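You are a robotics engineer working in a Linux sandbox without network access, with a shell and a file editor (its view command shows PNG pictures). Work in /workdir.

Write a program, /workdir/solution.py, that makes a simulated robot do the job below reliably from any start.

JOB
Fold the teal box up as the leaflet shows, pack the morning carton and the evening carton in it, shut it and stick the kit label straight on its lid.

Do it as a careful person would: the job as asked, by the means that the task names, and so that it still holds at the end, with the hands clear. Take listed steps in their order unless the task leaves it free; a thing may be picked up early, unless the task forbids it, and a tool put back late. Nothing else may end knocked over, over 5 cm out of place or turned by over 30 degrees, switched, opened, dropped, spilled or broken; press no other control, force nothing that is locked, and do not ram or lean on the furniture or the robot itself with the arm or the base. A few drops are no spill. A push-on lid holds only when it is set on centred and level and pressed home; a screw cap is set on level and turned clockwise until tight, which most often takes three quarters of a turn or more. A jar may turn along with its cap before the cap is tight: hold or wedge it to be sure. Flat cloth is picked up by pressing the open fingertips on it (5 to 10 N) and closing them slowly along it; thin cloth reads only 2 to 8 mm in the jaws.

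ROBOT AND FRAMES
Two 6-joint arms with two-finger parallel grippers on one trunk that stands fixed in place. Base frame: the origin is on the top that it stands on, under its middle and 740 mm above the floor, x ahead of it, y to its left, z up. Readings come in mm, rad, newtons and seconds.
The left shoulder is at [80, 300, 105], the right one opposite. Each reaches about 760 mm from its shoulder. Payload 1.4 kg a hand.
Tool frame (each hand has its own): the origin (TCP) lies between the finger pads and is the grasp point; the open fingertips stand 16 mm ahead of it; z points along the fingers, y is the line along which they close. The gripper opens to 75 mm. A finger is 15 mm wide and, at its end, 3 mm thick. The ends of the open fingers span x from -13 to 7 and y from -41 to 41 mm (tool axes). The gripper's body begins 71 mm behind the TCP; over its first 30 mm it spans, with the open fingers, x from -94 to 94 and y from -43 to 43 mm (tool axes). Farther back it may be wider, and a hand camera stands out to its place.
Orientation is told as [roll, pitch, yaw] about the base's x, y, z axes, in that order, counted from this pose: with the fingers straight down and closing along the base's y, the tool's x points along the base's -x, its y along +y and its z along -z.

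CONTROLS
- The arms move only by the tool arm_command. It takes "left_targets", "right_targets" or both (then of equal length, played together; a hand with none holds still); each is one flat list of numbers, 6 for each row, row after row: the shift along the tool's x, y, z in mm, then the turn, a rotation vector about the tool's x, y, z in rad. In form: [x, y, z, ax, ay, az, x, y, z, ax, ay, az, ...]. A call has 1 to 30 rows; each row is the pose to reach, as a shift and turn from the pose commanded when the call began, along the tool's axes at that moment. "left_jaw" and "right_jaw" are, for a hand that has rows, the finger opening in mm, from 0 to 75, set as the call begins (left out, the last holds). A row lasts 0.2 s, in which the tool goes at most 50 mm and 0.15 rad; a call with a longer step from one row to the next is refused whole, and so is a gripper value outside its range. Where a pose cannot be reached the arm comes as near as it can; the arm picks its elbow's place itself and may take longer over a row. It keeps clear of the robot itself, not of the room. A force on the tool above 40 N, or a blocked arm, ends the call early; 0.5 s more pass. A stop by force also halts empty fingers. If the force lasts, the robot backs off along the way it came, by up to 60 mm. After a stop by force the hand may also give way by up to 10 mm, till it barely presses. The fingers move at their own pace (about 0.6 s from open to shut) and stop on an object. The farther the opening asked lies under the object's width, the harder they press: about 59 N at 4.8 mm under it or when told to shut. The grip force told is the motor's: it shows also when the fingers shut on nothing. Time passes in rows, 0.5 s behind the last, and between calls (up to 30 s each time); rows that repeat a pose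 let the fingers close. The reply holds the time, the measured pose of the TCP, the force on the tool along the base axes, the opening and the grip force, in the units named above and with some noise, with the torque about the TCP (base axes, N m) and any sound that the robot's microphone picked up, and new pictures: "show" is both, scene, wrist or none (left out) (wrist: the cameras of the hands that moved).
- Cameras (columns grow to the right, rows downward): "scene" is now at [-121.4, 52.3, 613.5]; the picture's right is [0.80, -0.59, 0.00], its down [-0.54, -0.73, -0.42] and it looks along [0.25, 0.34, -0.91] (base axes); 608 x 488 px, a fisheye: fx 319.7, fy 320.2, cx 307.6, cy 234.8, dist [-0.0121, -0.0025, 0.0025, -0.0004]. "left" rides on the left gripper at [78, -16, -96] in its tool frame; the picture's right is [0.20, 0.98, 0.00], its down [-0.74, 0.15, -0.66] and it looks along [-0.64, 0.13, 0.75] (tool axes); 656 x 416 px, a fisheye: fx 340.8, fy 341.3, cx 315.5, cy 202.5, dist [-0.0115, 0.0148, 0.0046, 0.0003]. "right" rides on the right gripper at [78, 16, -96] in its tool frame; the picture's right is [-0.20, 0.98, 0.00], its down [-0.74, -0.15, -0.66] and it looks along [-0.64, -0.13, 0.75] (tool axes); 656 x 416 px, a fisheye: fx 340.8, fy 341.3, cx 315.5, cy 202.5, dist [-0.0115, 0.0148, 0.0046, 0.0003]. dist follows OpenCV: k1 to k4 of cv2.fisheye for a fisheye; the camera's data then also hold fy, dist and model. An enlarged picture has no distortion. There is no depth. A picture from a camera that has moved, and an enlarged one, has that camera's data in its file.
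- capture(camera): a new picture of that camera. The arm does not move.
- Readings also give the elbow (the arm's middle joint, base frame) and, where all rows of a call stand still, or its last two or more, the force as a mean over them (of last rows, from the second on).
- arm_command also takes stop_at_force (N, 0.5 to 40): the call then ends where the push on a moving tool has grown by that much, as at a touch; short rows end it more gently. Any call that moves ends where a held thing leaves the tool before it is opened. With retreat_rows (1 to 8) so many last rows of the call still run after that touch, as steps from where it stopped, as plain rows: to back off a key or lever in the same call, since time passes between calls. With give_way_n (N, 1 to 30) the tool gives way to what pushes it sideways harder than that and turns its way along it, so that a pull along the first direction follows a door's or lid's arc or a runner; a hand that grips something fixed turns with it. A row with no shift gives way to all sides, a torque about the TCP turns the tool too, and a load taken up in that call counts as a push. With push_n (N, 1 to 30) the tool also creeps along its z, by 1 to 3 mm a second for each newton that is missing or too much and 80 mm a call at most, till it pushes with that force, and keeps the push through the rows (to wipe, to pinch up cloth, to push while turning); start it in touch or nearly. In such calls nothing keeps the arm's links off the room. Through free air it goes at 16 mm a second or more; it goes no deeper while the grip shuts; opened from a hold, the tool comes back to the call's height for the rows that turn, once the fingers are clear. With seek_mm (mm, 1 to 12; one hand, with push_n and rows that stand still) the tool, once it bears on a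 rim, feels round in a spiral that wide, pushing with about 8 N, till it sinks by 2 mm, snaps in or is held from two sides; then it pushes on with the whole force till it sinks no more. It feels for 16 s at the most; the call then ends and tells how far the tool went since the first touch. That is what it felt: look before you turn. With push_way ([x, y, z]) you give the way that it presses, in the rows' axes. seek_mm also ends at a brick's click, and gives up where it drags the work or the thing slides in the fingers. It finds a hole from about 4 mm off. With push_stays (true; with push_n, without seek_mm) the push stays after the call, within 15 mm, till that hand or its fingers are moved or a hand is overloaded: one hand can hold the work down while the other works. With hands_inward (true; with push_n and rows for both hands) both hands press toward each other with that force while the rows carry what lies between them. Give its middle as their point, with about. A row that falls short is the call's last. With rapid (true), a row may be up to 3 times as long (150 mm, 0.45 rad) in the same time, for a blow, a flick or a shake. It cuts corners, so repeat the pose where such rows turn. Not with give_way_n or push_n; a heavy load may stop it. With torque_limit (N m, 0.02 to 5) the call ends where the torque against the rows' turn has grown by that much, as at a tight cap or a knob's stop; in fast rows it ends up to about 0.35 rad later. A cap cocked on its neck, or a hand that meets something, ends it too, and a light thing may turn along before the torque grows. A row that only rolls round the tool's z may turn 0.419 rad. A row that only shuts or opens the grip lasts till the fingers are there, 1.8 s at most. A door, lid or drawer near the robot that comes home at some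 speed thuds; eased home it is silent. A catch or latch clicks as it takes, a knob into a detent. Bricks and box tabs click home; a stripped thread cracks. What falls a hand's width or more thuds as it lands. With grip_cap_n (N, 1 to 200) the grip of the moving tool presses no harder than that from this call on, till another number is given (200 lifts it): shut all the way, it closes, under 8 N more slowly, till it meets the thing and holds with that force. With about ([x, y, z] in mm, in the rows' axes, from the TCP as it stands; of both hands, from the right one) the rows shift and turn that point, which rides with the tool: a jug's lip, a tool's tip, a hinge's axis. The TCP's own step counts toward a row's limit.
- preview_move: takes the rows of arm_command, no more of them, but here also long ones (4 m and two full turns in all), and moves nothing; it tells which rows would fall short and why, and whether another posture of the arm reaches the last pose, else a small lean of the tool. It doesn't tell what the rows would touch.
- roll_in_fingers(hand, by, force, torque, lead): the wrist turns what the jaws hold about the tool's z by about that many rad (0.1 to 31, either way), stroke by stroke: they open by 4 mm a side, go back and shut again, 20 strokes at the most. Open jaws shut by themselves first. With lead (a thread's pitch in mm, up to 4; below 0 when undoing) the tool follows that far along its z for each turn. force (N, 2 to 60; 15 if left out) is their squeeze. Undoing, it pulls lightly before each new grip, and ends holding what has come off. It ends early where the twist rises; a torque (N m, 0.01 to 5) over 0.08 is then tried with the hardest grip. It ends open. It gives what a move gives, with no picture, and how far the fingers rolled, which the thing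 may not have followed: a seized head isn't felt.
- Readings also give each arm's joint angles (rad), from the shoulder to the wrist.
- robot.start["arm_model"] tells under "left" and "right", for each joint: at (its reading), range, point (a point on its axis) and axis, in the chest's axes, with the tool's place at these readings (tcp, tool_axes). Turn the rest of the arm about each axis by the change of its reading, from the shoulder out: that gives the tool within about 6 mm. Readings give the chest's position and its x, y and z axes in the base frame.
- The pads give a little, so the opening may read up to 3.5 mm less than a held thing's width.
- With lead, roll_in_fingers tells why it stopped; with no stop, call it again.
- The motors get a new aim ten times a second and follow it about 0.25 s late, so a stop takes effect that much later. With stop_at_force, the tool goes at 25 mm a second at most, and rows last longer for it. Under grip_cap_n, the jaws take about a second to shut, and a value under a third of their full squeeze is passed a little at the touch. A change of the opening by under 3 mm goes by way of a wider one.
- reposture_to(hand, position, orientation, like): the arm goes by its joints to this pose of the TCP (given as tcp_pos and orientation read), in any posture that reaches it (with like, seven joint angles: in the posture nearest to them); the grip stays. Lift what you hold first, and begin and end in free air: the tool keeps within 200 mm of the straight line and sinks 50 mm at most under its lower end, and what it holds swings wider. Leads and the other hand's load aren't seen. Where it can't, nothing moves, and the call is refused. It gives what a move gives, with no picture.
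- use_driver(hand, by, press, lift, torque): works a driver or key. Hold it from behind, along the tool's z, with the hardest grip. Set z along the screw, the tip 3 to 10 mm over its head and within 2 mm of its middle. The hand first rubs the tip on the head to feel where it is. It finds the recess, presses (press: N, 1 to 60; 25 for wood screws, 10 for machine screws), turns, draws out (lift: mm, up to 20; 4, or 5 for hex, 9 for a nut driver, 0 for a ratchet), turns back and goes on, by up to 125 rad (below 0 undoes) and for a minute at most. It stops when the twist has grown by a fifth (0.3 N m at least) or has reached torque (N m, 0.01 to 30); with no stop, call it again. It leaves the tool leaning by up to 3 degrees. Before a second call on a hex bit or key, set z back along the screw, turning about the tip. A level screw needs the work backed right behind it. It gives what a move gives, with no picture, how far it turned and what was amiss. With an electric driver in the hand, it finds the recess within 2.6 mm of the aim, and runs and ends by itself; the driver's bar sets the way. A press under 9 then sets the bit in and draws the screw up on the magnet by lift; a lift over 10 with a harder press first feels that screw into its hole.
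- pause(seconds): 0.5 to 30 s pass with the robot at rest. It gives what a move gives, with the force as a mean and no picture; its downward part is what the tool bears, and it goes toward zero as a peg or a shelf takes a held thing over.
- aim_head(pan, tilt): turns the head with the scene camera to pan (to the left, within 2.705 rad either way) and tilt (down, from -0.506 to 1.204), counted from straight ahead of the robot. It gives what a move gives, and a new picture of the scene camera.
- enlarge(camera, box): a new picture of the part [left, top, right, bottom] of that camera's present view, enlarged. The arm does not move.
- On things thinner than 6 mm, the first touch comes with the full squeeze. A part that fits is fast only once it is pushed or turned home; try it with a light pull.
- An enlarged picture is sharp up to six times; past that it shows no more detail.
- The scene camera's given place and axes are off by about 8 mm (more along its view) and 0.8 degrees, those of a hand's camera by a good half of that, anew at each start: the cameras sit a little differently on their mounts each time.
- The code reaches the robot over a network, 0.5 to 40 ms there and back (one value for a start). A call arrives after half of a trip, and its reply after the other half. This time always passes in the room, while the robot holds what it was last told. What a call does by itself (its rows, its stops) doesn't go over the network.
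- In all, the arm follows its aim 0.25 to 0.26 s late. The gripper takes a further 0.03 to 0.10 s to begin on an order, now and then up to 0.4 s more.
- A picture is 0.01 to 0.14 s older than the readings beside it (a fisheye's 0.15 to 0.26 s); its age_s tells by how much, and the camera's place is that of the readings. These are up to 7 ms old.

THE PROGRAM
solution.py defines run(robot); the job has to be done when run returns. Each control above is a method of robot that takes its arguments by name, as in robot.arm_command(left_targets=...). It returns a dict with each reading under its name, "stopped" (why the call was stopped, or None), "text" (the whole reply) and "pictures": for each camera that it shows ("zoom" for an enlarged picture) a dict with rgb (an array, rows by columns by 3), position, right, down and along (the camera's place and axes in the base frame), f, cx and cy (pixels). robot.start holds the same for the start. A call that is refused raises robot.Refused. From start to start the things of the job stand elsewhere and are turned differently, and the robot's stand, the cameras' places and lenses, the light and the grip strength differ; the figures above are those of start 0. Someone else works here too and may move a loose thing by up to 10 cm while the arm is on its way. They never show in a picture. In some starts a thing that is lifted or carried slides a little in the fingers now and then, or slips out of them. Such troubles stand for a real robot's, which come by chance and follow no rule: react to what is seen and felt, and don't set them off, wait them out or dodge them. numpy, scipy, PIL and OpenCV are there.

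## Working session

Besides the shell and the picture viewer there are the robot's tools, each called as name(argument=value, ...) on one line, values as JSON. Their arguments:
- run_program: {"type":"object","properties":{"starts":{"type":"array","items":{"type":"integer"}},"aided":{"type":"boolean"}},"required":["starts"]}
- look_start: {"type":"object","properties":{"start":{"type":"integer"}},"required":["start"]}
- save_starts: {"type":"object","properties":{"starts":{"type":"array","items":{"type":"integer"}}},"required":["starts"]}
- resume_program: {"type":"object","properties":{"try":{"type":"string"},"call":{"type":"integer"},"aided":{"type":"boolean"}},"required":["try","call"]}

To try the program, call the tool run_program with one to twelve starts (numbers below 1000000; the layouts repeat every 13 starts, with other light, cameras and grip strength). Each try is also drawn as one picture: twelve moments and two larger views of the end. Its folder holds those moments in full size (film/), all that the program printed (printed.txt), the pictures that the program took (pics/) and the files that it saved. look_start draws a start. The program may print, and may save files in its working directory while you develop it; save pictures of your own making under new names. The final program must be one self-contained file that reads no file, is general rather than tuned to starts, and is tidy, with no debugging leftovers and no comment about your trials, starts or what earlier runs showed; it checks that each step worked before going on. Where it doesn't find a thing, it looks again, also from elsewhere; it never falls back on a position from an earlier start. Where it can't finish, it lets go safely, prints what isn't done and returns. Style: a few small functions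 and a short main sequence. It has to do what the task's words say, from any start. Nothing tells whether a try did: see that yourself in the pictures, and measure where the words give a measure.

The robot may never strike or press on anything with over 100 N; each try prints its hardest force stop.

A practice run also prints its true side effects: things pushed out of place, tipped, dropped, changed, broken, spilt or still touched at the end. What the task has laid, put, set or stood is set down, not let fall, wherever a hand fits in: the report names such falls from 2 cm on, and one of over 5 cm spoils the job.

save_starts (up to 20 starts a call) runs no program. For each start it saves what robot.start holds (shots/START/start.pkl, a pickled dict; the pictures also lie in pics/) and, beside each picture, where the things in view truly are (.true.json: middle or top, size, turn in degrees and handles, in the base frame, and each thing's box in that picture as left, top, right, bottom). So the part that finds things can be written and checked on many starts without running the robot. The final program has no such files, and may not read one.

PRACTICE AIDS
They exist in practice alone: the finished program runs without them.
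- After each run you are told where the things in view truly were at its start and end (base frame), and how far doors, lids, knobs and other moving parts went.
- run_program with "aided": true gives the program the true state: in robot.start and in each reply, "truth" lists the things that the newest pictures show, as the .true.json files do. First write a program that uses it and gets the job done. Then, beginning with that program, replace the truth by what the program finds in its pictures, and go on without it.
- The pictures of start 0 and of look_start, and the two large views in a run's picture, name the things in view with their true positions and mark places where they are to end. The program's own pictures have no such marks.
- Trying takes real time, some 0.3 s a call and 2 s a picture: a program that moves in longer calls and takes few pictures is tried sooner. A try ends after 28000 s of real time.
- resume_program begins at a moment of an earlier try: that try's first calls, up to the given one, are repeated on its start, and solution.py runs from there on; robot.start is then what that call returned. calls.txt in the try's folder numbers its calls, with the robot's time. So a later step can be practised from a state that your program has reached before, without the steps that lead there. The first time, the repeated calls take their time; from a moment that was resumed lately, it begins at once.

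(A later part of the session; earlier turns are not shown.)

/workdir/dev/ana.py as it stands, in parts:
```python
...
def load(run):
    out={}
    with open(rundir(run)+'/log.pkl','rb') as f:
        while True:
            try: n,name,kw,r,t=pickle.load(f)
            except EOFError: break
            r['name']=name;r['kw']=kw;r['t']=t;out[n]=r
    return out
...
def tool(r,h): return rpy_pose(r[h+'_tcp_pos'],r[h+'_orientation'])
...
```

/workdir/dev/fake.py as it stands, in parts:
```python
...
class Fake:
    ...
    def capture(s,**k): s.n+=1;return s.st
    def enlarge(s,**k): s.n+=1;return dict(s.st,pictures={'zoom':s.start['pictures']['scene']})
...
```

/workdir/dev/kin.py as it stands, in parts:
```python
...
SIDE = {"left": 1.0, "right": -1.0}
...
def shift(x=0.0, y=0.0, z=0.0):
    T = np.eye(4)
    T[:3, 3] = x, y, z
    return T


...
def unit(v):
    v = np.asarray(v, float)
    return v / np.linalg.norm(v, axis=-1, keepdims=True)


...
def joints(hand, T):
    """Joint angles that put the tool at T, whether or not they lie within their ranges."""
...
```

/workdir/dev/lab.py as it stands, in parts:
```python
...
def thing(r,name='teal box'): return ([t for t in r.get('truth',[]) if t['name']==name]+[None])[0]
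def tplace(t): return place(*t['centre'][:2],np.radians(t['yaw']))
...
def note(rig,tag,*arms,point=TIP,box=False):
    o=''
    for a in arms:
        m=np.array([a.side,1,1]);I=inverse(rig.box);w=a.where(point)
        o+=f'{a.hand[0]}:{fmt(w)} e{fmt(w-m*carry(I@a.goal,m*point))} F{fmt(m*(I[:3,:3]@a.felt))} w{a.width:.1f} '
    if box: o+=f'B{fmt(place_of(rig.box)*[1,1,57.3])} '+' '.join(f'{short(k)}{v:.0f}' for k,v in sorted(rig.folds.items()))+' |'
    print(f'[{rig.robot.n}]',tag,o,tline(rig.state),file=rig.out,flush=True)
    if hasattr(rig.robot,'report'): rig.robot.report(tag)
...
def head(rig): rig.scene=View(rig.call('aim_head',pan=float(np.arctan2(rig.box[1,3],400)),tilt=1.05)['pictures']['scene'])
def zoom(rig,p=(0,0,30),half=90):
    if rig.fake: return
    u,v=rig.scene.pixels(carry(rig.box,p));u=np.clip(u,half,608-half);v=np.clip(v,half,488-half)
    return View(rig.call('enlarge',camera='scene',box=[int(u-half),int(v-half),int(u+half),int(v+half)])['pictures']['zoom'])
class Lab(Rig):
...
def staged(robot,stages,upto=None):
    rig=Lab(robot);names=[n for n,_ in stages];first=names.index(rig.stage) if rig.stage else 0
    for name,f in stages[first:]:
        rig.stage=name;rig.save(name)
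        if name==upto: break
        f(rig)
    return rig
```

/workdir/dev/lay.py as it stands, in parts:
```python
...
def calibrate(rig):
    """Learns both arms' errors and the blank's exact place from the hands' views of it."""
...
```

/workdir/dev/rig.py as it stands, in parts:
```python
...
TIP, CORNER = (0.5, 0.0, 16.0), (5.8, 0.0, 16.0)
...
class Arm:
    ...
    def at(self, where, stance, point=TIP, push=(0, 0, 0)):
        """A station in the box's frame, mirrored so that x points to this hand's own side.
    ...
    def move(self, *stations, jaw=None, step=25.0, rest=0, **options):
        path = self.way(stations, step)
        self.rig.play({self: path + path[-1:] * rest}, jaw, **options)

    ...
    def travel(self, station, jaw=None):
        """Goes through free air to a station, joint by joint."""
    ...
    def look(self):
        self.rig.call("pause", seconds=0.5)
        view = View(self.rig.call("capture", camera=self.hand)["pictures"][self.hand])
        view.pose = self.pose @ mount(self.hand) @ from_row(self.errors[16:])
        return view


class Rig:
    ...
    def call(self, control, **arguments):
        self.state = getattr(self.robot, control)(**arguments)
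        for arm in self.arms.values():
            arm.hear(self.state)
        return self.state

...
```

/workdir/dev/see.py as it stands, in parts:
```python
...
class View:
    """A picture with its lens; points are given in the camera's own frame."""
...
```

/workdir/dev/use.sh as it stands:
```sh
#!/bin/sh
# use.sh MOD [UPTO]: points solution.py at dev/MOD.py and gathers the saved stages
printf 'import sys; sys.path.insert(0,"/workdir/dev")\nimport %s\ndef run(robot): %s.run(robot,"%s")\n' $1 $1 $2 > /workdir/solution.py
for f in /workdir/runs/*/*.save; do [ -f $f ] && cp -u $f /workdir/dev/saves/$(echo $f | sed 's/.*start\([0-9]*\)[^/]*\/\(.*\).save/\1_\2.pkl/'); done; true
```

```bash
cd /workdir; tail -n 30 runs/013*/out.txt | cut -c1-230
```

```text
==> runs/013_start0/out.txt <==
=== call 0 t=0.0 next: lay
[5] survey B(231.0 252.0 76.0)  | box[231,252,2]76/0 
[9] touch l:(-58.7 -79.9 -2.1) e(2.3 -0.1 4.9) F(-0.3 -2.2 -4.4) w0.0 r:(-184.4 -1.2 -0.2) e(-4.4 -1.2 6.8) F(3.4 -1.0 -6.2) w0.0  box[234,253,2]75/0 

==> runs/013_start10/out.txt <==
=== call 0 t=0.0 next: lay
[5] survey B(262.0 -20.0 93.0)  | box[262,-20,2]93/0 
[9] touch l:(-121.7 5.2 -2.7) e(-1.0 5.9 4.3) F(2.4 -2.0 -4.9) w0.0 r:(-123.3 1.8 1.8) e(-3.3 1.8 8.8) F(2.2 -7.0 -12.9) w0.0  box[262,-20,2]93/0 
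[10] slid l:(-87.9 -62.2 -4.4) e(-2.3 2.5 -1.6) F(1.2 -0.9 -2.2) w0.0 r:(-85.7 102.2 4.1) e(-3.1 -5.7 2.2) F(1.3 2.3 -3.2) w0.0  box[255,-32,2]64/0 
[14] survey B(255.0 -32.0 64.0)  | box[255,-32,2]64/0 
[18] touch l:(-180.8 6.7 -4.4) e(0.2 6.8 2.6) F(1.2 -3.3 -5.7) w0.0 r:(-64.4 -79.2 1.1) e(-4.4 0.8 8.1) F(5.0 -4.9 -12.3) w0.0  box[256,-31,2]64/0 
[19] slid l:(-117.5 -117.0 -9.1) e(0.1 5.0 -4.7) F(0.9 -0.8 -1.5) w0.0 r:(-93.8 13.2 3.6) e(1.9 -2.4 2.6) F(-0.6 2.0 -2.4) w0.0  box[238,-26,3]23/1 rI-2 rT-2
[23] survey B(238.0 -26.0 23.0)  | box[238,-26,2]23/1 
[27] touch l:(-175.4 5.8 -8.5) e(5.5 5.3 -1.5) F(-0.6 -0.9 -2.0) w0.0 r:(-62.2 -82.2 2.2) e(-2.2 -2.2 9.2) F(8.9 1.1 -15.9) w0.0  box[239,-25,2]23/1 rI-3 rT-4
[28] slid l:(-148.2 -102.4 -12.9) e(-0.6 2.5 -4.4) F(1.1 -0.9 -2.3) w0.0 r:(-87.1 -23.0 3.8) e(5.1 -1.1 1.7) F(-2.3 1.5 -0.7) w0.0  box[246,-20,3]-10/1 rI-4 rO-3 rT-6
[32] survey B(246.0 -20.0 -10.0)  | box[246,-20,2]-10/0 
[36] touch l:(63.8 82.0 -1.4) e(4.6 1.4 5.6) F(-2.3 -4.5 -9.3) w0.0 r:(177.5 -4.2 -9.3) e(-2.5 -4.2 -2.3) F(0.5 0.5 -2.2) w0.0  box[246,-21,2]-10/0 rI-4 rO-2 rT-6
[37] slid l:(6.5 108.8 -2.7) e(4.9 -0.6 -1.3) F(-2.2 -0.2 -4.2) w0.0 r:(139.6 -101.3 -1.8) e(9.3 5.6 7.5) F(-1.9 -1.4 -3.8) w0.0  box[260,-17,2]-31/0 
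[41] survey B(261.0 -16.0 -31.0)  | box[261,-16,2]-31/0 
[45] touch l:(3.8 233.7 -5.7) e(3.6 -2.3 1.3) F(-1.4 0.3 -2.1) w0.0 r:(-3.0 -80.6 3.7) e(-3.0 -0.6 10.7) F(-0.8 6.1 -10.9) w0.0  box[262,-14,2]-31/0 
[46] slid l:(-93.9 202.9 -8.4) e(0.6 3.1 -2.7) F(-1.2 -1.3 -2.8) w0.0 r:(-58.3 -73.9 4.5) e(2.2 1.4 0.8) F(-2.5 1.5 -5.5) w0.0  box[254,-9,2]-50/0 tuck-2
[50] survey B(254.0 -9.0 -50.0)  | box[254,-9,2]-50/0 tuck-2
[54] touch l:(1.6 233.6 -8.1) e(1.1 -2.3 -1.1) F(0.5 0.2 -0.2) w0.0 r:(57.1 -81.1 2.9) e(-2.9 -1.1 9.9) F(-2.2 5.5 -10.7) w0.0  box[256,-6,2]-51/0 tuck-2
[55] slid l:(-131.3 171.6 -17.9) e(3.6 -4.5 -9.8) F(0.1 -0.4 0.1) w0.0 r:(-20.5 -100.6 4.6) e(0.9 4.2 1.7) F(-2.9 0.6 -5.9) w0.0  box[247,4,3]-86/1 B-2 lid-4 tuck-2
[59] survey B(247.0 4.0 -86.0)  | box[247,4,2]-86/1 
=== call 59 t=150.1 next: cal

==> runs/013_start4/out.txt <==
=== call 0 t=0.0 next: lay
[5] survey B(133.0 -89.0 -75.0)  | box[133,-89,2]-75/0 
[9] touch l:(3.7 231.6 -6.9) e(3.3 -4.3 0.1) F(-0.8 0.5 -2.3) w0.0 r:(3.4 -0.4 6.6) e(3.4 -0.4 13.6) F(-7.2 9.3 -20.1) w0.0  box[134,-88,2]-75/0 
[10] slid l:(-77.3 211.2 -7.9) e(0.1 1.2 -1.0) F(-0.7 -0.8 -2.0) w0.0 r:(14.9 -14.9 9.5) e(-2.1 3.1 2.9) F(1.2 -1.8 -2.5) w0.0  box[132,-96,2]-79/0 
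[14] survey B(132.0 -96.0 -79.0)  | box[132,-96,2]-79/0 
[18] touch l:(3.3 231.0 -7.4) e(2.8 -4.9 -0.4) F(-0.5 0.6 -1.4) w0.0 r:(3.0 0.3 7.1) e(3.0 0.3 14.1) F(-7.9 9.1 -20.8) w0.0  box[133,-95,2]-79/0 
[19] slid l:(-54.7 216.8 -7.7) e(1.2 -0.4 -0.4) F(-1.0 -0.7 -2.8) w0.0 r:(9.8 -11.4 9.3) e(-1.6 3.0 2.2) F(1.0 -1.8 -2.6) w0.0  box[131,-100,2]-81/0 
[23] survey B(131.0 -100.0 -81.0)  | box[131,-100,2]-81/0 
[27] touch l:(3.6 -1.0 -2.6) e(3.6 -2.0 4.4) F(-1.5 -0.1 -3.2) w0.0 r:(1.1 229.4 -0.9) e(1.1 -5.6 6.1) F(-2.1 2.5 -5.5) w0.0  box[131,-100,2]-81/0 
[28] slid l:(-7.3 -12.7 -2.6) e(0.9 -1.3 0.0) F(-1.0 -1.1 -3.2) w0.0 r:(41.0 219.1 0.5) e(-3.9 -0.6 1.4) F(2.1 -0.5 -2.6) w0.0  box[128,-107,2]-83/0 
[32] survey B(128.0 -107.0 -83.0)  | box[128,-107,2]-83/0 
[36] touch l:(4.1 -1.6 -2.8) e(4.1 -2.6 4.2) F(-1.4 0.2 -2.5) w0.0 r:(1.0 229.2 -1.0) e(1.0 -5.8 6.0) F(-1.8 2.4 -4.7) w0.0  box[128,-107,2]-83/0 
[37] slid l:(1.3 -9.1 -2.1) e(3.3 -1.8 0.6) F(-1.1 -1.3 -3.6) w0.0 r:(26.8 224.3 0.2) e(-3.9 -0.6 1.3) F(2.1 -0.5 -2.7) w0.0  box[126,-110,2]-84/0 
[41] survey B(126.0 -110.0 -84.0)  | box[126,-110,2]-84/0 
[45] touch l:(181.1 -3.0 -1.5) e(1.0 -4.0 5.5) F(-2.0 0.6 -3.5) w0.0 r:(3.6 232.6 2.9) e(3.6 -2.4 9.9) F(-1.4 4.7 -8.8) w0.0  box[126,-110,2]-84/0 
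[46] slid l:(178.9 10.7 -1.2) e(-0.9 -3.1 0.3) F(-0.2 1.9 -3.5) w0.0 r:(22.7 229.6 4.2) e(-1.3 1.9 1.3) F(1.4 0.2 -4.8) w0.0  box[127,-112,2]-86/0 
[50] survey B(127.0 -112.0 -86.0)  | box[127,-112,2]-86/0 
=== call 50 t=127.8 next: cal

==> runs/013_start8/out.txt <==
[23] survey B(226.0 -235.0 79.0)  | box[226,-235,2]79/0 
[27] touch l:(-54.0 79.0 9.3) e(6.4 -0.1 16.3) F(1.9 -0.7 -4.4) w0.0 r:(2.4 -78.4 -1.3) e(2.4 1.6 5.7) F(1.6 -2.7 -6.1) w0.0  box[228,-238,2]80/0 
[28] slid l:(-105.3 19.5 7.2) e(-0.8 4.4 -2.1) F(-0.4 -1.9 -2.4) w0.0 r:(-46.0 -62.5 0.2) e(2.1 -0.3 1.5) F(-0.6 -0.0 -5.4) w0.0  box[229,-239,2]71/0 
[32] survey B(229.0 -239.0 71.0)  | box[229,-239,2]71/0 
[36] touch l:(-55.9 75.8 9.1) e(4.7 -3.4 16.1) F(2.9 -1.1 -5.7) w0.0 r:(-2.7 -80.0 -2.9) e(-2.7 -0.0 4.1) F(0.8 -2.4 -5.2) w0.0  box[231,-243,2]72/0 
[37] slid l:(-73.9 -11.2 5.3) e(-2.3 1.5 -3.9) F(-0.1 -1.0 -1.7) w0.0 r:(-92.0 -61.7 -0.7) e(1.4 -3.3 2.2) F(-1.4 0.8 -3.6) w0.0  box[234,-268,2]58/0 
[41] survey B(234.0 -268.0 58.0)  | box[234,-268,2]58/0 
[45] touch l:(-54.2 163.4 8.2) e(1.4 4.1 15.2) F(3.2 -2.2 -6.9) w0.0 r:(-2.1 -79.3 -2.5) e(-2.1 0.7 4.5) F(1.0 -4.8 -9.8) w0.0  box[235,-269,2]58/0 
[46] slid l:(-167.9 77.0 1.6) e(-5.2 7.4 -6.6) F(0.2 -2.0 -3.4) w0.0 r:(-52.8 -48.3 -0.6) e(3.3 -3.8 1.9) F(-1.1 2.3 -1.3) w0.0  box[224,-273,2]49/0 
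[50] survey B(224.0 -273.0 49.0)  | box[224,-273,2]49/0 
[54] touch l:(-55.3 164.1 8.2) e(0.5 4.8 15.2) F(3.0 -2.9 -7.1) w0.0 r:(56.7 -79.0 -3.1) e(-3.3 1.0 3.9) F(2.2 -4.2 -9.4) w0.0  box[224,-273,2]49/0 
[55] slid l:(-170.0 86.5 1.1) e(-1.6 12.1 -7.1) F(-0.8 -2.1 -1.5) w0.0 r:(-0.0 -96.1 -2.0) e(2.7 -1.5 1.1) F(-1.8 0.8 -2.3) w0.0  box[226,-279,2]35/0 
[59] survey B(226.0 -279.0 35.0)  | box[226,-279,2]35/0 
[63] touch l:(0.6 162.4 7.8) e(1.5 2.9 14.8) F(2.0 -3.2 -5.9) w0.0 r:(57.0 -79.9 -3.2) e(-3.0 0.1 3.8) F(2.4 -2.9 -7.2) w0.0  box[227,-280,2]35/0 
[64] slid l:(-115.7 128.4 5.4) e(0.1 3.9 -2.4) F(-1.0 -1.5 -3.1) w0.0 r:(3.5 -96.4 -1.9) e(3.4 -1.9 1.3) F(-2.3 1.9 -0.1) w0.0  box[231,-282,2]23/0 
[68] survey B(231.0 -282.0 23.0)  | box[231,-282,2]23/0 
[72] touch l:(0.1 162.5 7.4) e(1.1 2.7 14.4) F(1.3 -3.7 -6.5) w0.0 r:(56.1 -80.2 -3.2) e(-3.9 -0.2 3.8) F(2.7 -2.6 -7.3) w0.0  box[232,-283,2]23/0 
[73] slid l:(-102.7 151.6 4.4) e(3.7 4.2 -3.0) F(-1.8 -0.4 -2.1) w0.0 r:(8.7 -78.5 -1.2) e(2.5 0.9 2.0) F(-0.8 -1.4 -6.3) w0.0  box[230,-280,2]14/0 
[77] survey B(230.0 -280.0 14.0)  | box[230,-280,2]14/0 
[81] touch l:(56.8 162.2 7.9) e(2.8 2.3 14.9) F(0.7 -3.9 -6.3) w0.0 r:(173.3 -0.4 -11.7) e(-6.7 -0.4 -4.7) F(0.1 0.0 -1.0) w0.0  box[230,-280,2]14/0 rO-3 rT-2
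[82] slid l:(-97.0 165.7 3.6) e(1.0 4.2 -4.3) F(-1.2 -0.5 -2.3) w0.0 r:(107.4 -122.0 -16.7) e(-8.2 0.4 -5.0) F(-0.2 -1.0 -3.5) w0.0  box[219,-269,6]-22/3 B2 rI-5 rO-10 rT-6
[86] survey B(218.0 -269.0 -22.0)  | box[218,-269,2]-22/0 
[90] touch l:(58.6 160.4 5.8) e(4.4 -0.3 12.8) F(-2.2 -2.7 -5.7) w0.0 r:(174.2 -2.7 -12.1) e(-5.8 -2.7 -5.1) F(-0.4 0.3 0.8) w0.0  box[218,-270,3]-22/2 rI-2 rO-5 rT-3
[91] slid l:(-34.3 185.4 2.9) e(4.9 2.8 -2.9) F(-1.9 -0.6 -3.4) w0.0 r:(148.1 -84.4 -10.5) e(4.1 -2.1 1.6) F(-1.3 -0.5 -3.1) w0.0  box[219,-265,3]-32/1 rO-2 rT-3
[95] survey B(219.0 -265.0 -32.0)  | box[219,-265,2]-32/1 
[99] touch l:(3.3 236.8 -2.6) e(2.9 2.7 4.4) F(-1.4 -0.4 -3.1) w0.0 r:(173.2 -1.2 -11.6) e(-6.8 -1.2 -4.6) F(0.5 0.1 -1.4) w0.0  box[221,-265,14]-32/7 rI-2 rT-4
[100] slid l:(-102.7 215.4 -12.5) e(3.8 -2.5 -9.9) F(-0.1 0.1 -1.2) w0.0 r:(159.5 -67.9 -3.3) e(9.1 6.2 8.3) F(-1.9 -2.4 -3.6) w0.0  box[227,-264,3]-37/1 
[104] survey B(227.0 -264.0 -37.0)  | box[227,-264,3]-37/1 
[108] touch l:(58.0 160.9 4.2) e(3.5 0.0 11.2) F(-2.6 -1.7 -5.0) w0.0 r:(175.2 -3.8 -11.7) e(-4.8 -3.8 -4.7) F(-0.4 0.2 -0.1) w0.0  box[227,-265,5]-37/3 B2 rI-4 rO-5 rT-4
[109] slid l:(-75.9 174.0 -6.3) e(1.0 3.9 -10.4) F(0.1 -0.4 -0.8) w0.0 r:(104.7 -102.8 -4.0) e(14.4 12.0 7.8) F(-0.3 -3.1 -7.7) w0.0  box[229,-254,8]-54/4 rFE-2
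```

```bash
cd /workdir; cut -c1-200 runs/012_start0/out.txt runs/012_start10/out.txt; ls dev/old; cat dev/old/e3.py | head -50; cd dev; python3 - <<'E'
from ana import *
for run in ('13_0','13_8','13_10'):
    L=load(run)
    for n,r in L.items():
        if 'left_force' not in r: continue
        for h in SIDE:
            f=np.linalg.norm(r[h+'_force'])
            if f>13: print(run,n,h,round(f),np.round(r[h+'_force']),joints(h,tool(r,h)).round(2))
E
```

```text
[4] down tip [-2.2 -0.   3.7] err [-2.2 -0.   0.7] F [ 0.   0.1 -6.8] w75 box [262, -20, 2] 93/0 
[5] turn -60 tip [ -3.2 -15.4   4.5] err [ -3.2 -15.4   1.5] F [ 1.4  2.4 -9.4] w75 box [262, -20, 2] 93/0 
[6] turn 0 tip [ 18.7 -24.2   5.7] err [ 18.7 -24.2   2.7] F [-1.2  2.5 -6.6] w75 box [246, -19, 2] 95/0 
[7] turn 45 tip [ 33.3 -15.8   7.7] err [ 33.3 -15.8   4.7] F [-3.3  0.9 -5.5] w75 box [238, -30, 2] 96/0 
[8] turn 87 tip [30.3  0.4  8.9] err [30.3  0.4  5.9] F [-3.4 -1.6 -7.3] w75 box [239, -46, 2] 95/0 
[10] drag (-20, 0) tip [28.6  6.9  8.5] err [ 27.6 -13.1   5.5] F [-2.3  1.3 -5.2] w75 box [238, -50, 2] 95/0 
[11] drag (-40, 0) tip [20.3 24.2  7.3] err [ 18.5 -15.7   4.3] F [-1.3  2.7 -4.2] w75 box [227, -56, 1] 95/0 
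[12] drag (-40, 20) tip [20.2 28.2  4.1] err [ -1.7 -10.8   1.1] F [ 0.7  2.7 -5. ] w75 box [225, -57, 2] 95/0 
[13] drag (-10, 20) tip [17.  23.   5.3] err [-3.4 14.   2.3] F [ -0.3  -2.5 -10.9] w75 box [225, -57, 2] 95/0 
[14] up tip [21.1 10.2 38.3] err [ 0.6  1.1 -1.7] F [-0.1 -0.2  0.4] w75 box [226, -56, 2] 95/0 
cal.py
e1.py
e2.py
e3.py
fake.py
fits5.pkl
g1.py
g2.py
g3.py
g4.py
g5.py
g6.py
g7.py
g8.py
geo.py
kin0.py
lab.py
rig.py
see.py
from lab import *
def run(robot):
    g=Lab(robot);N=np.array([0,0,-7.])
    if g.no%13==10:
        B=g.B;g.reposture('left',PARK);g.head(0,1.05)
        P=lambda a,z=3,d=(0,0):shift(*d)@B@turn('z',np.radians(a))@tip_at([0,0,z],[0,0,-1],[-.81,.59,0])
        g.reposture('right',g.arms['right'].solve(P(-90,30)));g.move('right',P(-90),(P(-90),N),step=10,jaw=75);g.say('down','right')
        for a in (-60,0,45,87): g.move('right',(P(a),N));g.say(f'turn {a}','right')
        g.head(0,1.05)
        for d in ((-20,0),(-40,0),(-40,20),(-10,20)): g.move('right',(P(87,3,d),N),step=8);g.say(f'drag {d}','right')
        g.move('right',P(87,3,d),P(87,40,d),step=10);g.say('up','right')
    else:
        b=thing(robot.start);B=g.B=place(*b['centre'][:2],np.radians(b['yaw']));g.reposture('right',PARK);g.head(.5,1.05)
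        P=lambda z=3,d=(0,0):shift(*d)@B@tip_at([0,20,z],[0,0,-1],[0,1,0])
        g.reposture('left',g.arms['left'].solve(P(40)));g.move('left',P(),(P(-5),N),step=10,jaw=75);g.say('down','left')
        for d in ((0,-40),(0,-80),(-40,-110)): g.move('left',(P(-5,d),N),step=8);g.say(f'drag {d}','left')
        g.move('left',P(3,d),P(60,d),step=10);g.say('up','left')
13_0 9 left 13 [-2.  3. 13.] [-0.19 -0.25  2.58  0.44  1.48  1.36]
13_8 54 left 13 [ 1.  2. 13.] [1.27 0.34 1.9  0.5  1.51 1.46]
13_10 9 left 14 [-2.  4. 13.] [ 0.59 -0.18  2.52  0.44  1.49  1.39]
13_10 9 right 19 [-6. -3. 18.] [ 0.89 -0.27  2.57  0.47  1.66 -1.36]
13_10 18 right 17 [-4. -3. 16.] [ 0.84 -0.11  2.45  0.43  1.65 -1.39]
13_10 27 right 20 [-6. -3. 18.] [ 1.12 -0.39  2.64  0.53  1.68 -1.32]
13_10 36 left 14 [-2.  3. 13.] [ 0.8  -0.23  2.55  0.44  1.48  1.37]
13_10 45 right 16 [-2. -3. 16.] [ 0.71 -0.25  2.55  0.46  1.48  1.37]
13_10 54 right 17 [-4. -7. 15.] [ 0.62 -0.29  2.58  0.47  1.47  1.36]
```

```bash
cd /workdir/dev; python3 - <<'E'
from ana import *
L=load('13_0')
r=L[10];print(r['text'][:900]);print(joints('right',tool(r,'right')),joints('right',tool(L[9],'right')),L[9]['right_force'])
E
ls ../runs/012_start0; tail -3 ../runs/012_start0/printed.txt; sed -n 1,60p old/e2.py | cut -c1-260
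```

```text
clock: 22.1
left_tcp_pos: [292.2, 315.5, 15.7]
left_orientation: [-0.414, 0.005, 1.635]
left_force: [-0.6, 0.0, -0.1]
left_wrist_torque: [0.0, -0.06, 0.0]
left_gripper_width: 0.0
left_gripper_force: 45.5
left_joint angles: [-0.332, -0.4, 0.0, 2.672, 0.469, 1.461, 1.328]
left_elbow: [-18.8, 276.7, 349.3]
right_tcp_pos: [271.1, 64.9, 19.6]
right_orientation: [-0.403, -0.009, 2.614]
right_force: [-0.5, -0.7, -0.7]
right_wrist_torque: [0.06, -0.02, 0.0]
right_gripper_width: 0.0
right_gripper_force: 0.1
right_joint angles: [1.166, 0.328, 0.0, 1.951, 0.461, 1.611, -1.456]
right_elbow: [99.5, -204.0, 353.5]
left joints allow a turn about the tool's z of: [3.84, -0.698]
right joints allow a turn about the tool's z of: [3.665, -0.524]
chest position: [0.0, -0.1, 105.1]
chest axes: [[1.0, 0.0, 0.0], [0.0, 1.0, 0.0], [0.0, 0.0, 1.0]]
head pan, tilt: [0.56, 1.049]
stops so far: 1, the hardest at 40 
[ 1.17  0.33  1.95  0.46  1.61 -1.45] [ 1.38  0.24  2.07  0.45  1.63 -1.45] [-1.6, -5.4, 8.2]
calls.txt
film
film.png
log.pkl
out.txt
pics
printed.txt
saves.pkl
solution.py
chest position: [0.0, -0.1, 105.1]
chest axes: [[1.0, 0.0, 0.0], [0.0, 1.0, 0.0], [0.0, 0.0, 1.0]]
head pan, tilt: [0.501, 1.051]
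from lab import *
cs=lambda a:(np.cos(np.radians(a)),np.sin(np.radians(a)))
def run(robot):
    g=Lab(robot);B=g.B;V=lambda *f:B[:3,:3]@np.array(f,float)
    g.reposture('right',PARK)
    g.head(0,1.05)
    X,Y=(70,55) if g.no==10 else (70,0)
    hold=lambda z:B@tip_at([X,Y,z],[-.7,0,-.7],[.8,0,0],(5.8,0,16))
    g.reposture('left',g.arms['left'].solve(hold(40)));g.move('left',hold(3),(hold(3),V(0,0,-12)),jaw=75,step=10);g.say('hold','left')
    (front if g.no==10 else side)(g,B,V)
def front(g,B,V):
    pt=(5.8,-37.5,16)
    S=lambda u,v,l=15:B@shift(-40,u,v)@turn('x',np.radians(l))@tip_at([0,0,0],[.4,0,-.9],[-1,0,0],pt)
    arc=lambda r,a,f=0,d=0:(S(-51.5-r*cs(a)[0],r*cs(a)[1],15*min(1,(70-a)/40)),V(0,f*cs(a)[0],-f*cs(a)[1]-d))
    g.reposture('right',g.arms['right'].solve(S(-122,30)))
    for top in (30,30,50,70,90,110,130,150,170):
        now=angles(g.state).get('F',0)
        if now<50:
            g.move('right',arc(70,now)[0]@shift(z=-20),arc(66,now),jaw=75,step=12)
            dz=carry(g.arms['right'].goal,pt)[2]-carry(g.arms['right'].pose,pt)[2]-1
            up=lambda st:(shift(z=dz)@st[0],st[1])
            g.move('right',up(arc(58,now)),up(arc(57,now)),up(arc(57,now,3.5)),step=3);g.say('push','right',pt)
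            g.move('right',*[up(arc(57,a,3.5)) for a in np.linspace(now,min(top,70),8)[1:]],step=8);g.say('lifted','right',pt)
            if top>50 and angles(g.state).get('F',30)<20: g.zoom(carry(B,[-40,-100,0]),60);return
            if top>70: g.move('right',arc(57,70),S(-76,42,0),step=5);g.say('behind','right',pt)
        else:
            u=-51.5-60*max(0,cs(now)[0])-10;g.move('right',S(u,70,0),S(u,38,0),step=15)
        if top>70:
            on=lambda a:S(-51.5-45*cs(a)[0]-1.5*cs(a)[1],1.5+45*cs(a)[1]-1.5*cs(a)[0],0)
            g.move('right',*[on(a) for a in np.arange(70,top+1,10)],step=8);g.say(f'at {top}','right',pt)
            g.move('right',*[on(a) for a in np.arange(top,89,-10)],S(-100,60,0),S(-122,70,0),step=10)
        else: g.move('right',arc(57,top),arc(75,top),S(-122,70),step=8)
        g.say(f'released {top}');g.wait(4);g.say('4s')
def side(g,B,V):
    pt=(.5,-37.5,16)
    def S(u,v,l=25,w=75): return B@tip_at([u,-25,v],[cs(l)[1],0,-cs(l)[0]],[0,1,0],(.5,-w/2,16))
    g.reposture('right',g.arms['right'].solve(S(-220,30)))
    end=lambda t:(-88.2-59.1*cs(1.3*t)[0]-6.8*cs(2.15*t)[0]-55*cs(3*t)[0],59.1*cs(1.3*t)[1]+6.8*cs(2.15*t)[1]+55*cs(3*t)[1])
    def st(t,f):
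        u,v=end(t);d=unit([-88.2-u,0,-v]);return S(u,v,25*min(1,(30-t)/15)),V(*(f*d))
    def now():
        A=angles(g.state);a=np.cumsum([A.get(k,0) for k in ('lO','lT','lI')]);return -88.2-[59.1,6.8,56.4]@cs(a)[0],[59.1,6.8,56.4]@cs(a)[1]
    for top in (20,20,20):
        if now()[1]>6: break
        g.move('right',S(-220,30),S(-217,5),(S(-217,0),V(0,0,-1.5)),step=8,jaw=75);g.move('right',(S(-211,0),V(0,0,-1.5)),(S(-211,0),V(4,0,-1.5)),step=3);g.say('push','right',pt)
        g.move('right',st(1,4),*[st(t,4-t/15) for t in range(2,top+1,2)],step=10);g.say(f'lifted {top}','right',pt)
        u,v=end(top);g.move('right',st(top,0),S(u-20,v+20,10),S(-225,v+20),step=15);g.say('released')
    way=((-185,35,40),(-170,62,25),(-152,80,10),(-130,93,0),(-105,100,0),(-80,102,0),(-55,97,0),(-30,85,0),(-15,60,0),(-15,40,0),(-20,20,0))
    S0=S;S=lambda u,v,l=25:S0(u,v,l+10,0);pt=TIP;g.move('right',S(-225,90),jaw=0)
    for n in (3,5,7,9,11):
        u,v=now();k=sum(w[0]<u-8 for w in way)
        if v<40: g.move('right',S(-225,v+20),S(u-8,max(2,v-12)),S(u+12,max(3,v-12),45),step=10);k=0
        else: g.move('right',S(u-12,v+15,10),S(u-12,v-20,10),step=10)
        g.move('right',*[S(*w) for w in way[k:n]],step=8);g.say(f'{way[n-1]}','right',pt)
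        if n==11: g.zoom(carry(B,[-90,0,30]),60)
        g.move('right',*[S(*w) for w in way[3:n][::-1]],S(-160,110,0),S(-225,90),step=15);g.say('released');g.wait(4);g.say('4s')
    g.wait(30);g.say('34s')
    g.zoom(carry(B,[-90,0,30]),60)
```

View /workdir/runs/013_start10/film.png

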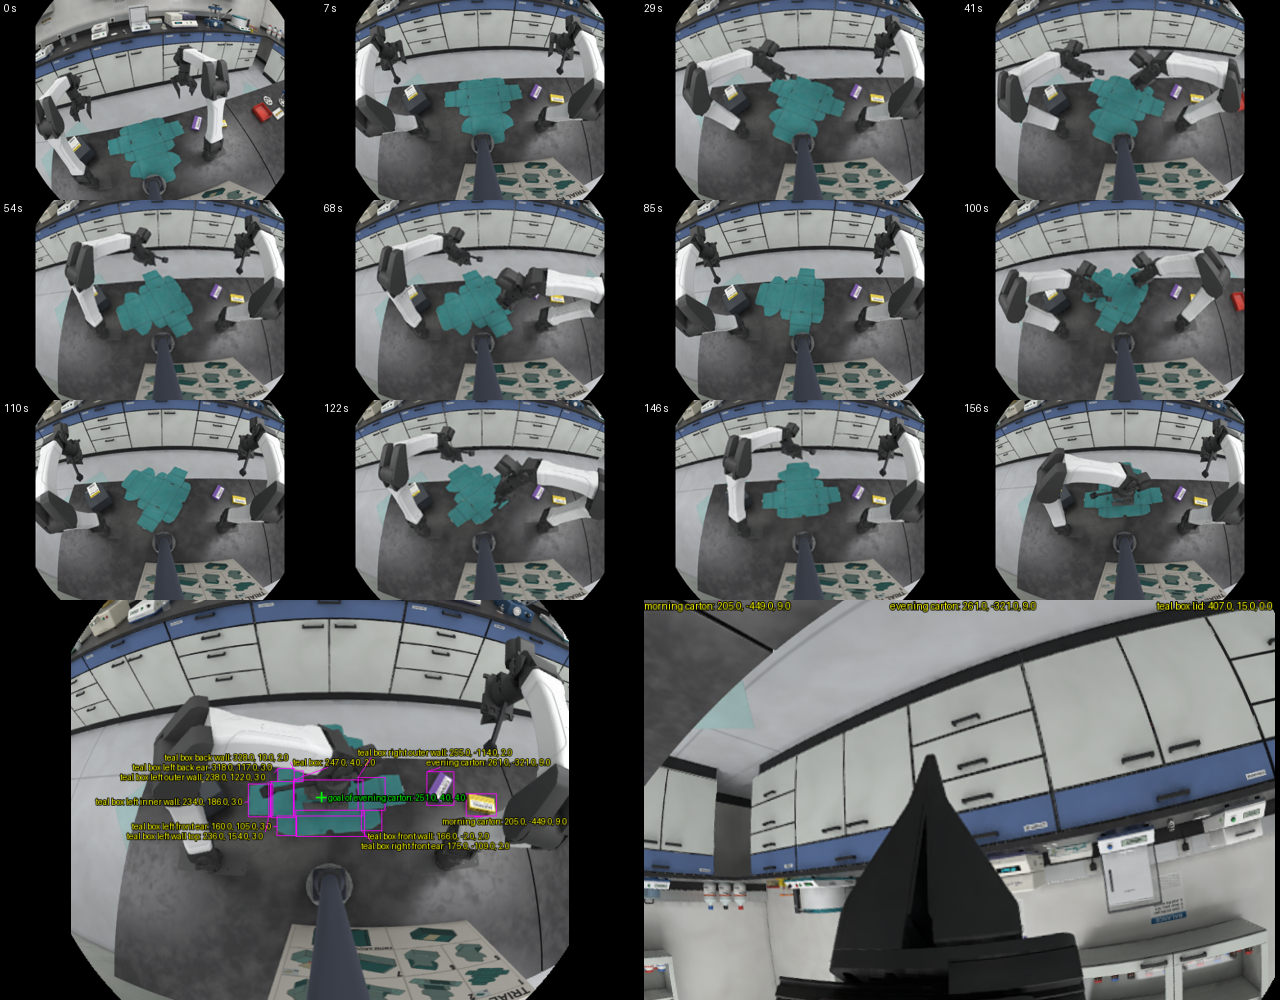

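```bash
cd /workdir/dev; python3 - <<'E'
s=open('rig.py').read()
s=s.replace('view = View(self.rig.call("capture", camera=self.hand)["pictures"][self.hand])','view = View(self.rig.robot.capture(camera=self.hand)["pictures"][self.hand])')
open('rig.py','w').write(s)
s=open('lab.py').read()
s=s.replace("View(rig.call('enlarge',camera='scene',","View(rig.robot.enlarge(camera='scene',")
s=s.replace('''        f(rig)
''','''        try: f(rig)
        except Exception as e:
            if rig.fake: raise
            import traceback;print('FAILED',repr(e)[:200],[f'{t.name}:{t.lineno}' for t in traceback.extract_tb(e.__traceback__)[1:]],file=rig.out,flush=True);note(rig,'then',*rig.arms.values());break
''')
open('lab.py','w').write(s)
E
cat > main.py <<'E'
from lay import *
from lab import *
def cal(rig):
    if not rig.fake: calibrate(rig)
def exp(rig):
    a=rig.arms['right']
    def sync():
        if not rig.fake: rig.box=tplace(thing(rig.state))
    if not rig.fake: head(rig)
    def drag(tag,p,d,stance,N,jaw,point=TIP):
        sync();p=np.array([*p,3.]);d=np.array([*d,0.]);u=unit(d)
        a.travel(a.at(p+[0,0,40],stance,point),jaw=jaw)
        a.move(a.at(p,stance,point),a.at(p,stance,point,(0,0,-N)),step=10);note(rig,f'{tag} N{N} down',a,point=point)
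        for s,e,w in ((p,p+d,1),(p+d,p,-1)):
            f=w*u*.5*N+[0,0,-N]
            a.move(a.at(s,stance,point,f),a.at(e,stance,point,f),step=8,rest=1);note(rig,'   ',a,point=point)
        a.move(a.pose,shift(z=40)@a.pose,step=12)
    drag('face',(0,30),(60,0),(35,0,0),3,1);drag('face',(0,30),(60,0),(35,0,0),9,1)
    drag('corner open',(0,10),(60,0),(30,0,90),9,75,CORNER)
    drag('corner shut',(0,30),(60,0),(30,0,90),9,1,CORNER)
    drag('vertical',(0,30),(60,0),(0,0,90),9,1)
    drag('tangent',(180,0),(0,-60),(20,0,90),3,1,CORNER);drag('tangent',(180,0),(0,-60),(20,0,90),8,1,CORNER)
def run(robot,upto=None):
    staged(robot,[('lay',lay_out),('cal',cal),('back',exp)],upto)
E
python3 fake.py main 10; sh use.sh main
```

```text
10 calls 71 time 180 box [240.    0.   -1.6]
```

resume_program(try="013_start10", call=59, aided=true)

```text
start 10: the program ran to its end; ended at 310 s after 102 calls; force stops 0; side effects: none; picture: runs/014_start10/film.png
truly, at the start (base frame, mm): teal box middle [262.0, -20.0, 2.0], turned 93.0 degrees; morning carton middle [205.0, -449.0, 9.0], turned 78.0 degrees; teal box inside top [258.0, -20.0, 3.0], turned 93.0 degrees; evening carton middle [261.0, -321.0, 9.0], turned 141.0 degrees; kit label middle [266.0, 375.0, 75.0], turned 127.0 degrees; label feeder middle [234.0, 351.0, 38.0], turned 127.0 degrees; teal box left inner wall middle [273.0, -202.0, 2.0], turned to -0.0 degrees (shut 90.0, open 0.0); teal box left wall top middle [271.0, -170.0, 2.0], turned to -0.0 degrees (shut 90.0, open 0.0); teal box left front ear middle [348.0, -122.0, 2.0], turned to -0.0 degrees (shut 90.0, open 0.0); teal box right inner wall middle [251.0, 163.0, 2.0], turned to -0.0 degrees (shut 90.0, open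 0.0); teal box left outer wall middle [269.0, -138.0, 2.0], turned to -0.0 degrees (shut 90.0, open 0.0); teal box right front ear middle [335.0, 92.0, 2.0], turned to -0.0 degrees (shut 90.0, open 0.0); teal box right wall top middle [253.0, 131.0, 2.0], turned to -0.0 degrees (shut 90.0, open 0.0); teal box right outer wall middle [255.0, 98.0, 2.0], turned to -0.0 degrees (shut 90.0, open 0.0); teal box left back ear middle [189.0, -132.0, 2.0], turned to 0.0 degrees (shut 90.0, open 0.0); teal box front wall middle [342.0, -15.0, 2.0], turned to 0.0 degrees (shut 90.0, open 0.0)
truly, at the end (base frame, mm): teal box middle [268.0, 9.0, 2.0], turned -87.0 degrees; morning carton middle [205.0, -449.0, 9.0], turned 78.0 degrees; teal box inside top [272.0, 10.0, 3.0], turned -87.0 degrees; evening carton middle [261.0, -321.0, 9.0], turned 141.0 degrees; kit label middle [266.0, 375.0, 75.0], turned 127.0 degrees; teal box right inner wall middle [278.0, -173.0, 2.0], turned to 0.2 degrees (shut 90.0, open 0.0); teal box right wall top middle [277.0, -141.0, 2.0], turned to -0.1 degrees (shut 90.0, open 0.0); teal box right outer wall middle [275.0, -108.0, 2.0], turned to -0.1 degrees (shut 90.0, open 0.0); teal box right front ear middle [195.0, -102.0, 2.0], turned to 0.9 degrees (shut 90.0, open 0.0); teal box right back ear middle [354.0, -94.0, 2.0], turned to 1.0 degrees (shut 90.0, open 0.0); teal box right lid wing middle [434.0, -80.0, 1.0], turned to 0.0 degrees (shut 90.0, open 0.0); teal box front wall middle [188.0, 5.0, 2.0], turned to 0.6 degrees (shut 90.0, open 0.0); teal box back wall middle [350.0, 14.0, 2.0], turned to -0.1 degrees (shut 90.0, open 0.0); label feeder middle [234.0, 351.0, 38.0], turned 127.0 degrees; teal box lid middle [429.0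, 18.0, 1.0], turned to -0.5 degrees (shut 90.0, open 0.0); teal box left front ear middle [183.0, 112.0, 2.0], turned to 0.8 degrees (shut 90.0, open 0.0)
truly, parts that move: teal box left inner wall turns from 90 (shut) to 0 (open) degrees: -0 at the start, -0 to -0 on the way, -0 at the end; teal box left wall top turns from 90 (shut) to 0 (open) degrees: -0 at the start, -0 to 0.4 on the way, 0.2 at the end; teal box left front ear turns from 90 (shut) to 0 (open) degrees: -0 at the start, -0 to 0.8 on the way, 0.8 at the end; teal box right inner wall turns from 90 (shut) to 0 (open) degrees: -0 at the start, -4.5 to 0.2 on the way, 0.2 at the end; teal box left outer wall turns from 90 (shut) to 0 (open) degrees: -0 at the start, -0 to 0.8 on the way, 0 at the end; teal box right front ear turns from 90 (shut) to 0 (open) degrees: -0 at the start, -0 to 1.3 on the way, 0.9 at the end; teal box right wall top turns from 90 (shut) to 0 (open) degrees: -0 at the start, -6.5 to 0.2 on the way, -0.1 at the end; teal box right outer wall turns from 90 (shut) to 0 (open) degrees: -0 at the start, -3.1 to 0.7 on the way, -0.1 at the end
```

```bash
cd /workdir; cat runs/014*/out.txt | cut -c1-200
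```

```text
=== call 59 t=150.1 next: cal
[90] sights 3 tips 5  box[247,4,2]-86/1 lid-2
[123] sights 5 tips 4  box[247,4,2]-86/1 lid-2
[125] calibrated 0.74 B(255.5 1.8 -86.2)  | box[247,4,2]-86/1 
=== call 125 t=226.2 next: back
[128] face N3 down r:(1.2 29.7 3.6) e(1.2 -0.3 0.6) F(-0.9 -0.2 -3.6) w0.2  box[246,4,2]-86/0 
[129]     r:(56.4 29.3 4.8) e(-3.6 -0.7 1.8) F(2.5 -0.3 -2.8) w0.2  box[247,-35,2]-86/0 
[130]     r:(1.3 32.3 3.8) e(1.3 2.3 0.8) F(-2.3 -0.7 -3.7) w0.2  box[245,11,2]-86/0 
[133] face N9 down r:(0.6 29.3 5.1) e(0.6 -0.7 2.1) F(-0.8 -0.3 -9.1) w0.2  box[245,11,2]-86/0 
[134]     r:(54.8 31.3 6.9) e(-5.2 1.3 3.9) F(5.4 -0.2 -7.5) w0.2  box[249,-33,2]-86/0 
[135]     r:(1.9 37.9 4.4) e(1.9 7.9 1.4) F(-5.5 -1.1 -9.1) w0.2  box[251,17,2]-86/0 
[138] corner open N9 down r:(1.9 9.1 3.7) e(1.9 -0.9 0.7) F(0.1 -0.2 -7.4) w74.4  box[251,17,2]-86/0 
[139]     r:(55.4 11.5 4.4) e(-4.6 1.5 1.4) F(6.5 -0.6 -2.5) w74.5  box[257,-21,2]-85/0 
[140]     r:(10.1 19.9 2.4) e(10.1 9.9 -0.6) F(-6.0 -1.2 -8.8) w74.5  box[262,11,2]-86/0 
[143] corner shut N9 down r:(0.0 27.3 3.0) e(0.0 -2.7 -0.0) F(0.3 0.1 -7.8) w0.1  box[262,11,2]-86/0 
[144]     r:(56.0 28.0 4.6) e(-4.0 -2.0 1.6) F(5.0 0.0 -7.4) w0.1  box[266,-32,2]-84/0 
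[145]     r:(11.4 31.1 2.8) e(11.4 1.1 -0.2) F(-6.2 -0.3 -9.7) w0.1  box[266,2,2]-85/0 
[148] vertical N9 down r:(0.4 30.8 0.0) e(0.4 0.8 -3.0) F(0.1 -0.3 -7.0) w0.1  box[266,2,2]-85/0 
[149]     r:(59.9 31.5 1.9) e(-0.1 1.5 -1.1) F(4.2 -0.4 -7.5) w0.1  box[270,-39,2]-84/0 
[150]     r:(1.8 31.7 0.5) e(1.8 1.7 -2.5) F(-4.2 -0.3 -6.9) w0.1  box[267,5,2]-85/0 
[153] tangent N3 down r:(181.3 -2.0 2.5) e(1.3 -2.0 -0.5) F(-0.3 0.2 -3.5) w0.1  box[267,5,2]-85/0 
[154]     r:(183.5 -64.3 0.9) e(3.5 -4.3 -2.1) F(-0.3 -1.2 -2.5) w0.1  box[253,2,2]-91/0 
[155]     r:(181.7 -12.6 2.2) e(1.7 -12.6 -0.8) F(-0.2 2.6 -3.9) w0.1  box[271,10,2]-85/0 
[158] tangent N8 down r:(181.3 -0.1 3.0) e(1.3 -0.1 -0.0) F(-0.4 -0.1 -7.9) w0.1  box[271,10,2]-85/0 
[159]     r:(183.1 -60.0 1.7) e(3.1 0.0 -1.3) F(-0.3 -4.1 -7.2) w0.1  box[243,4,2]-92/0 
[160]     r:(181.8 -13.3 2.5) e(1.8 -13.3 -0.5) F(-0.3 5.0 -8.6) w0.1  box[268,9,2]-87/0 
```

```bash
cd /workdir; head -5 runs/014*/calls.txt | cut -c1-150; tail -2 runs/014*/calls.txt | cut -c1-150; ls runs/014*/pics | head -5; cd dev; python3 mont.py 14 5 320 'pics/*left.png' 'pics/*right.png'
```

```text
1 1.3 s reposture_to
2 3.2 s arm_command
3 3.9 s reposture_to
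4 5.9 s arm_command
5 7.0 s aim_head
160 307.8 s arm_command
161 309.9 s arm_command
081_scene.json
081_scene.png
085_left.json
085_left.png
089_left.json
```

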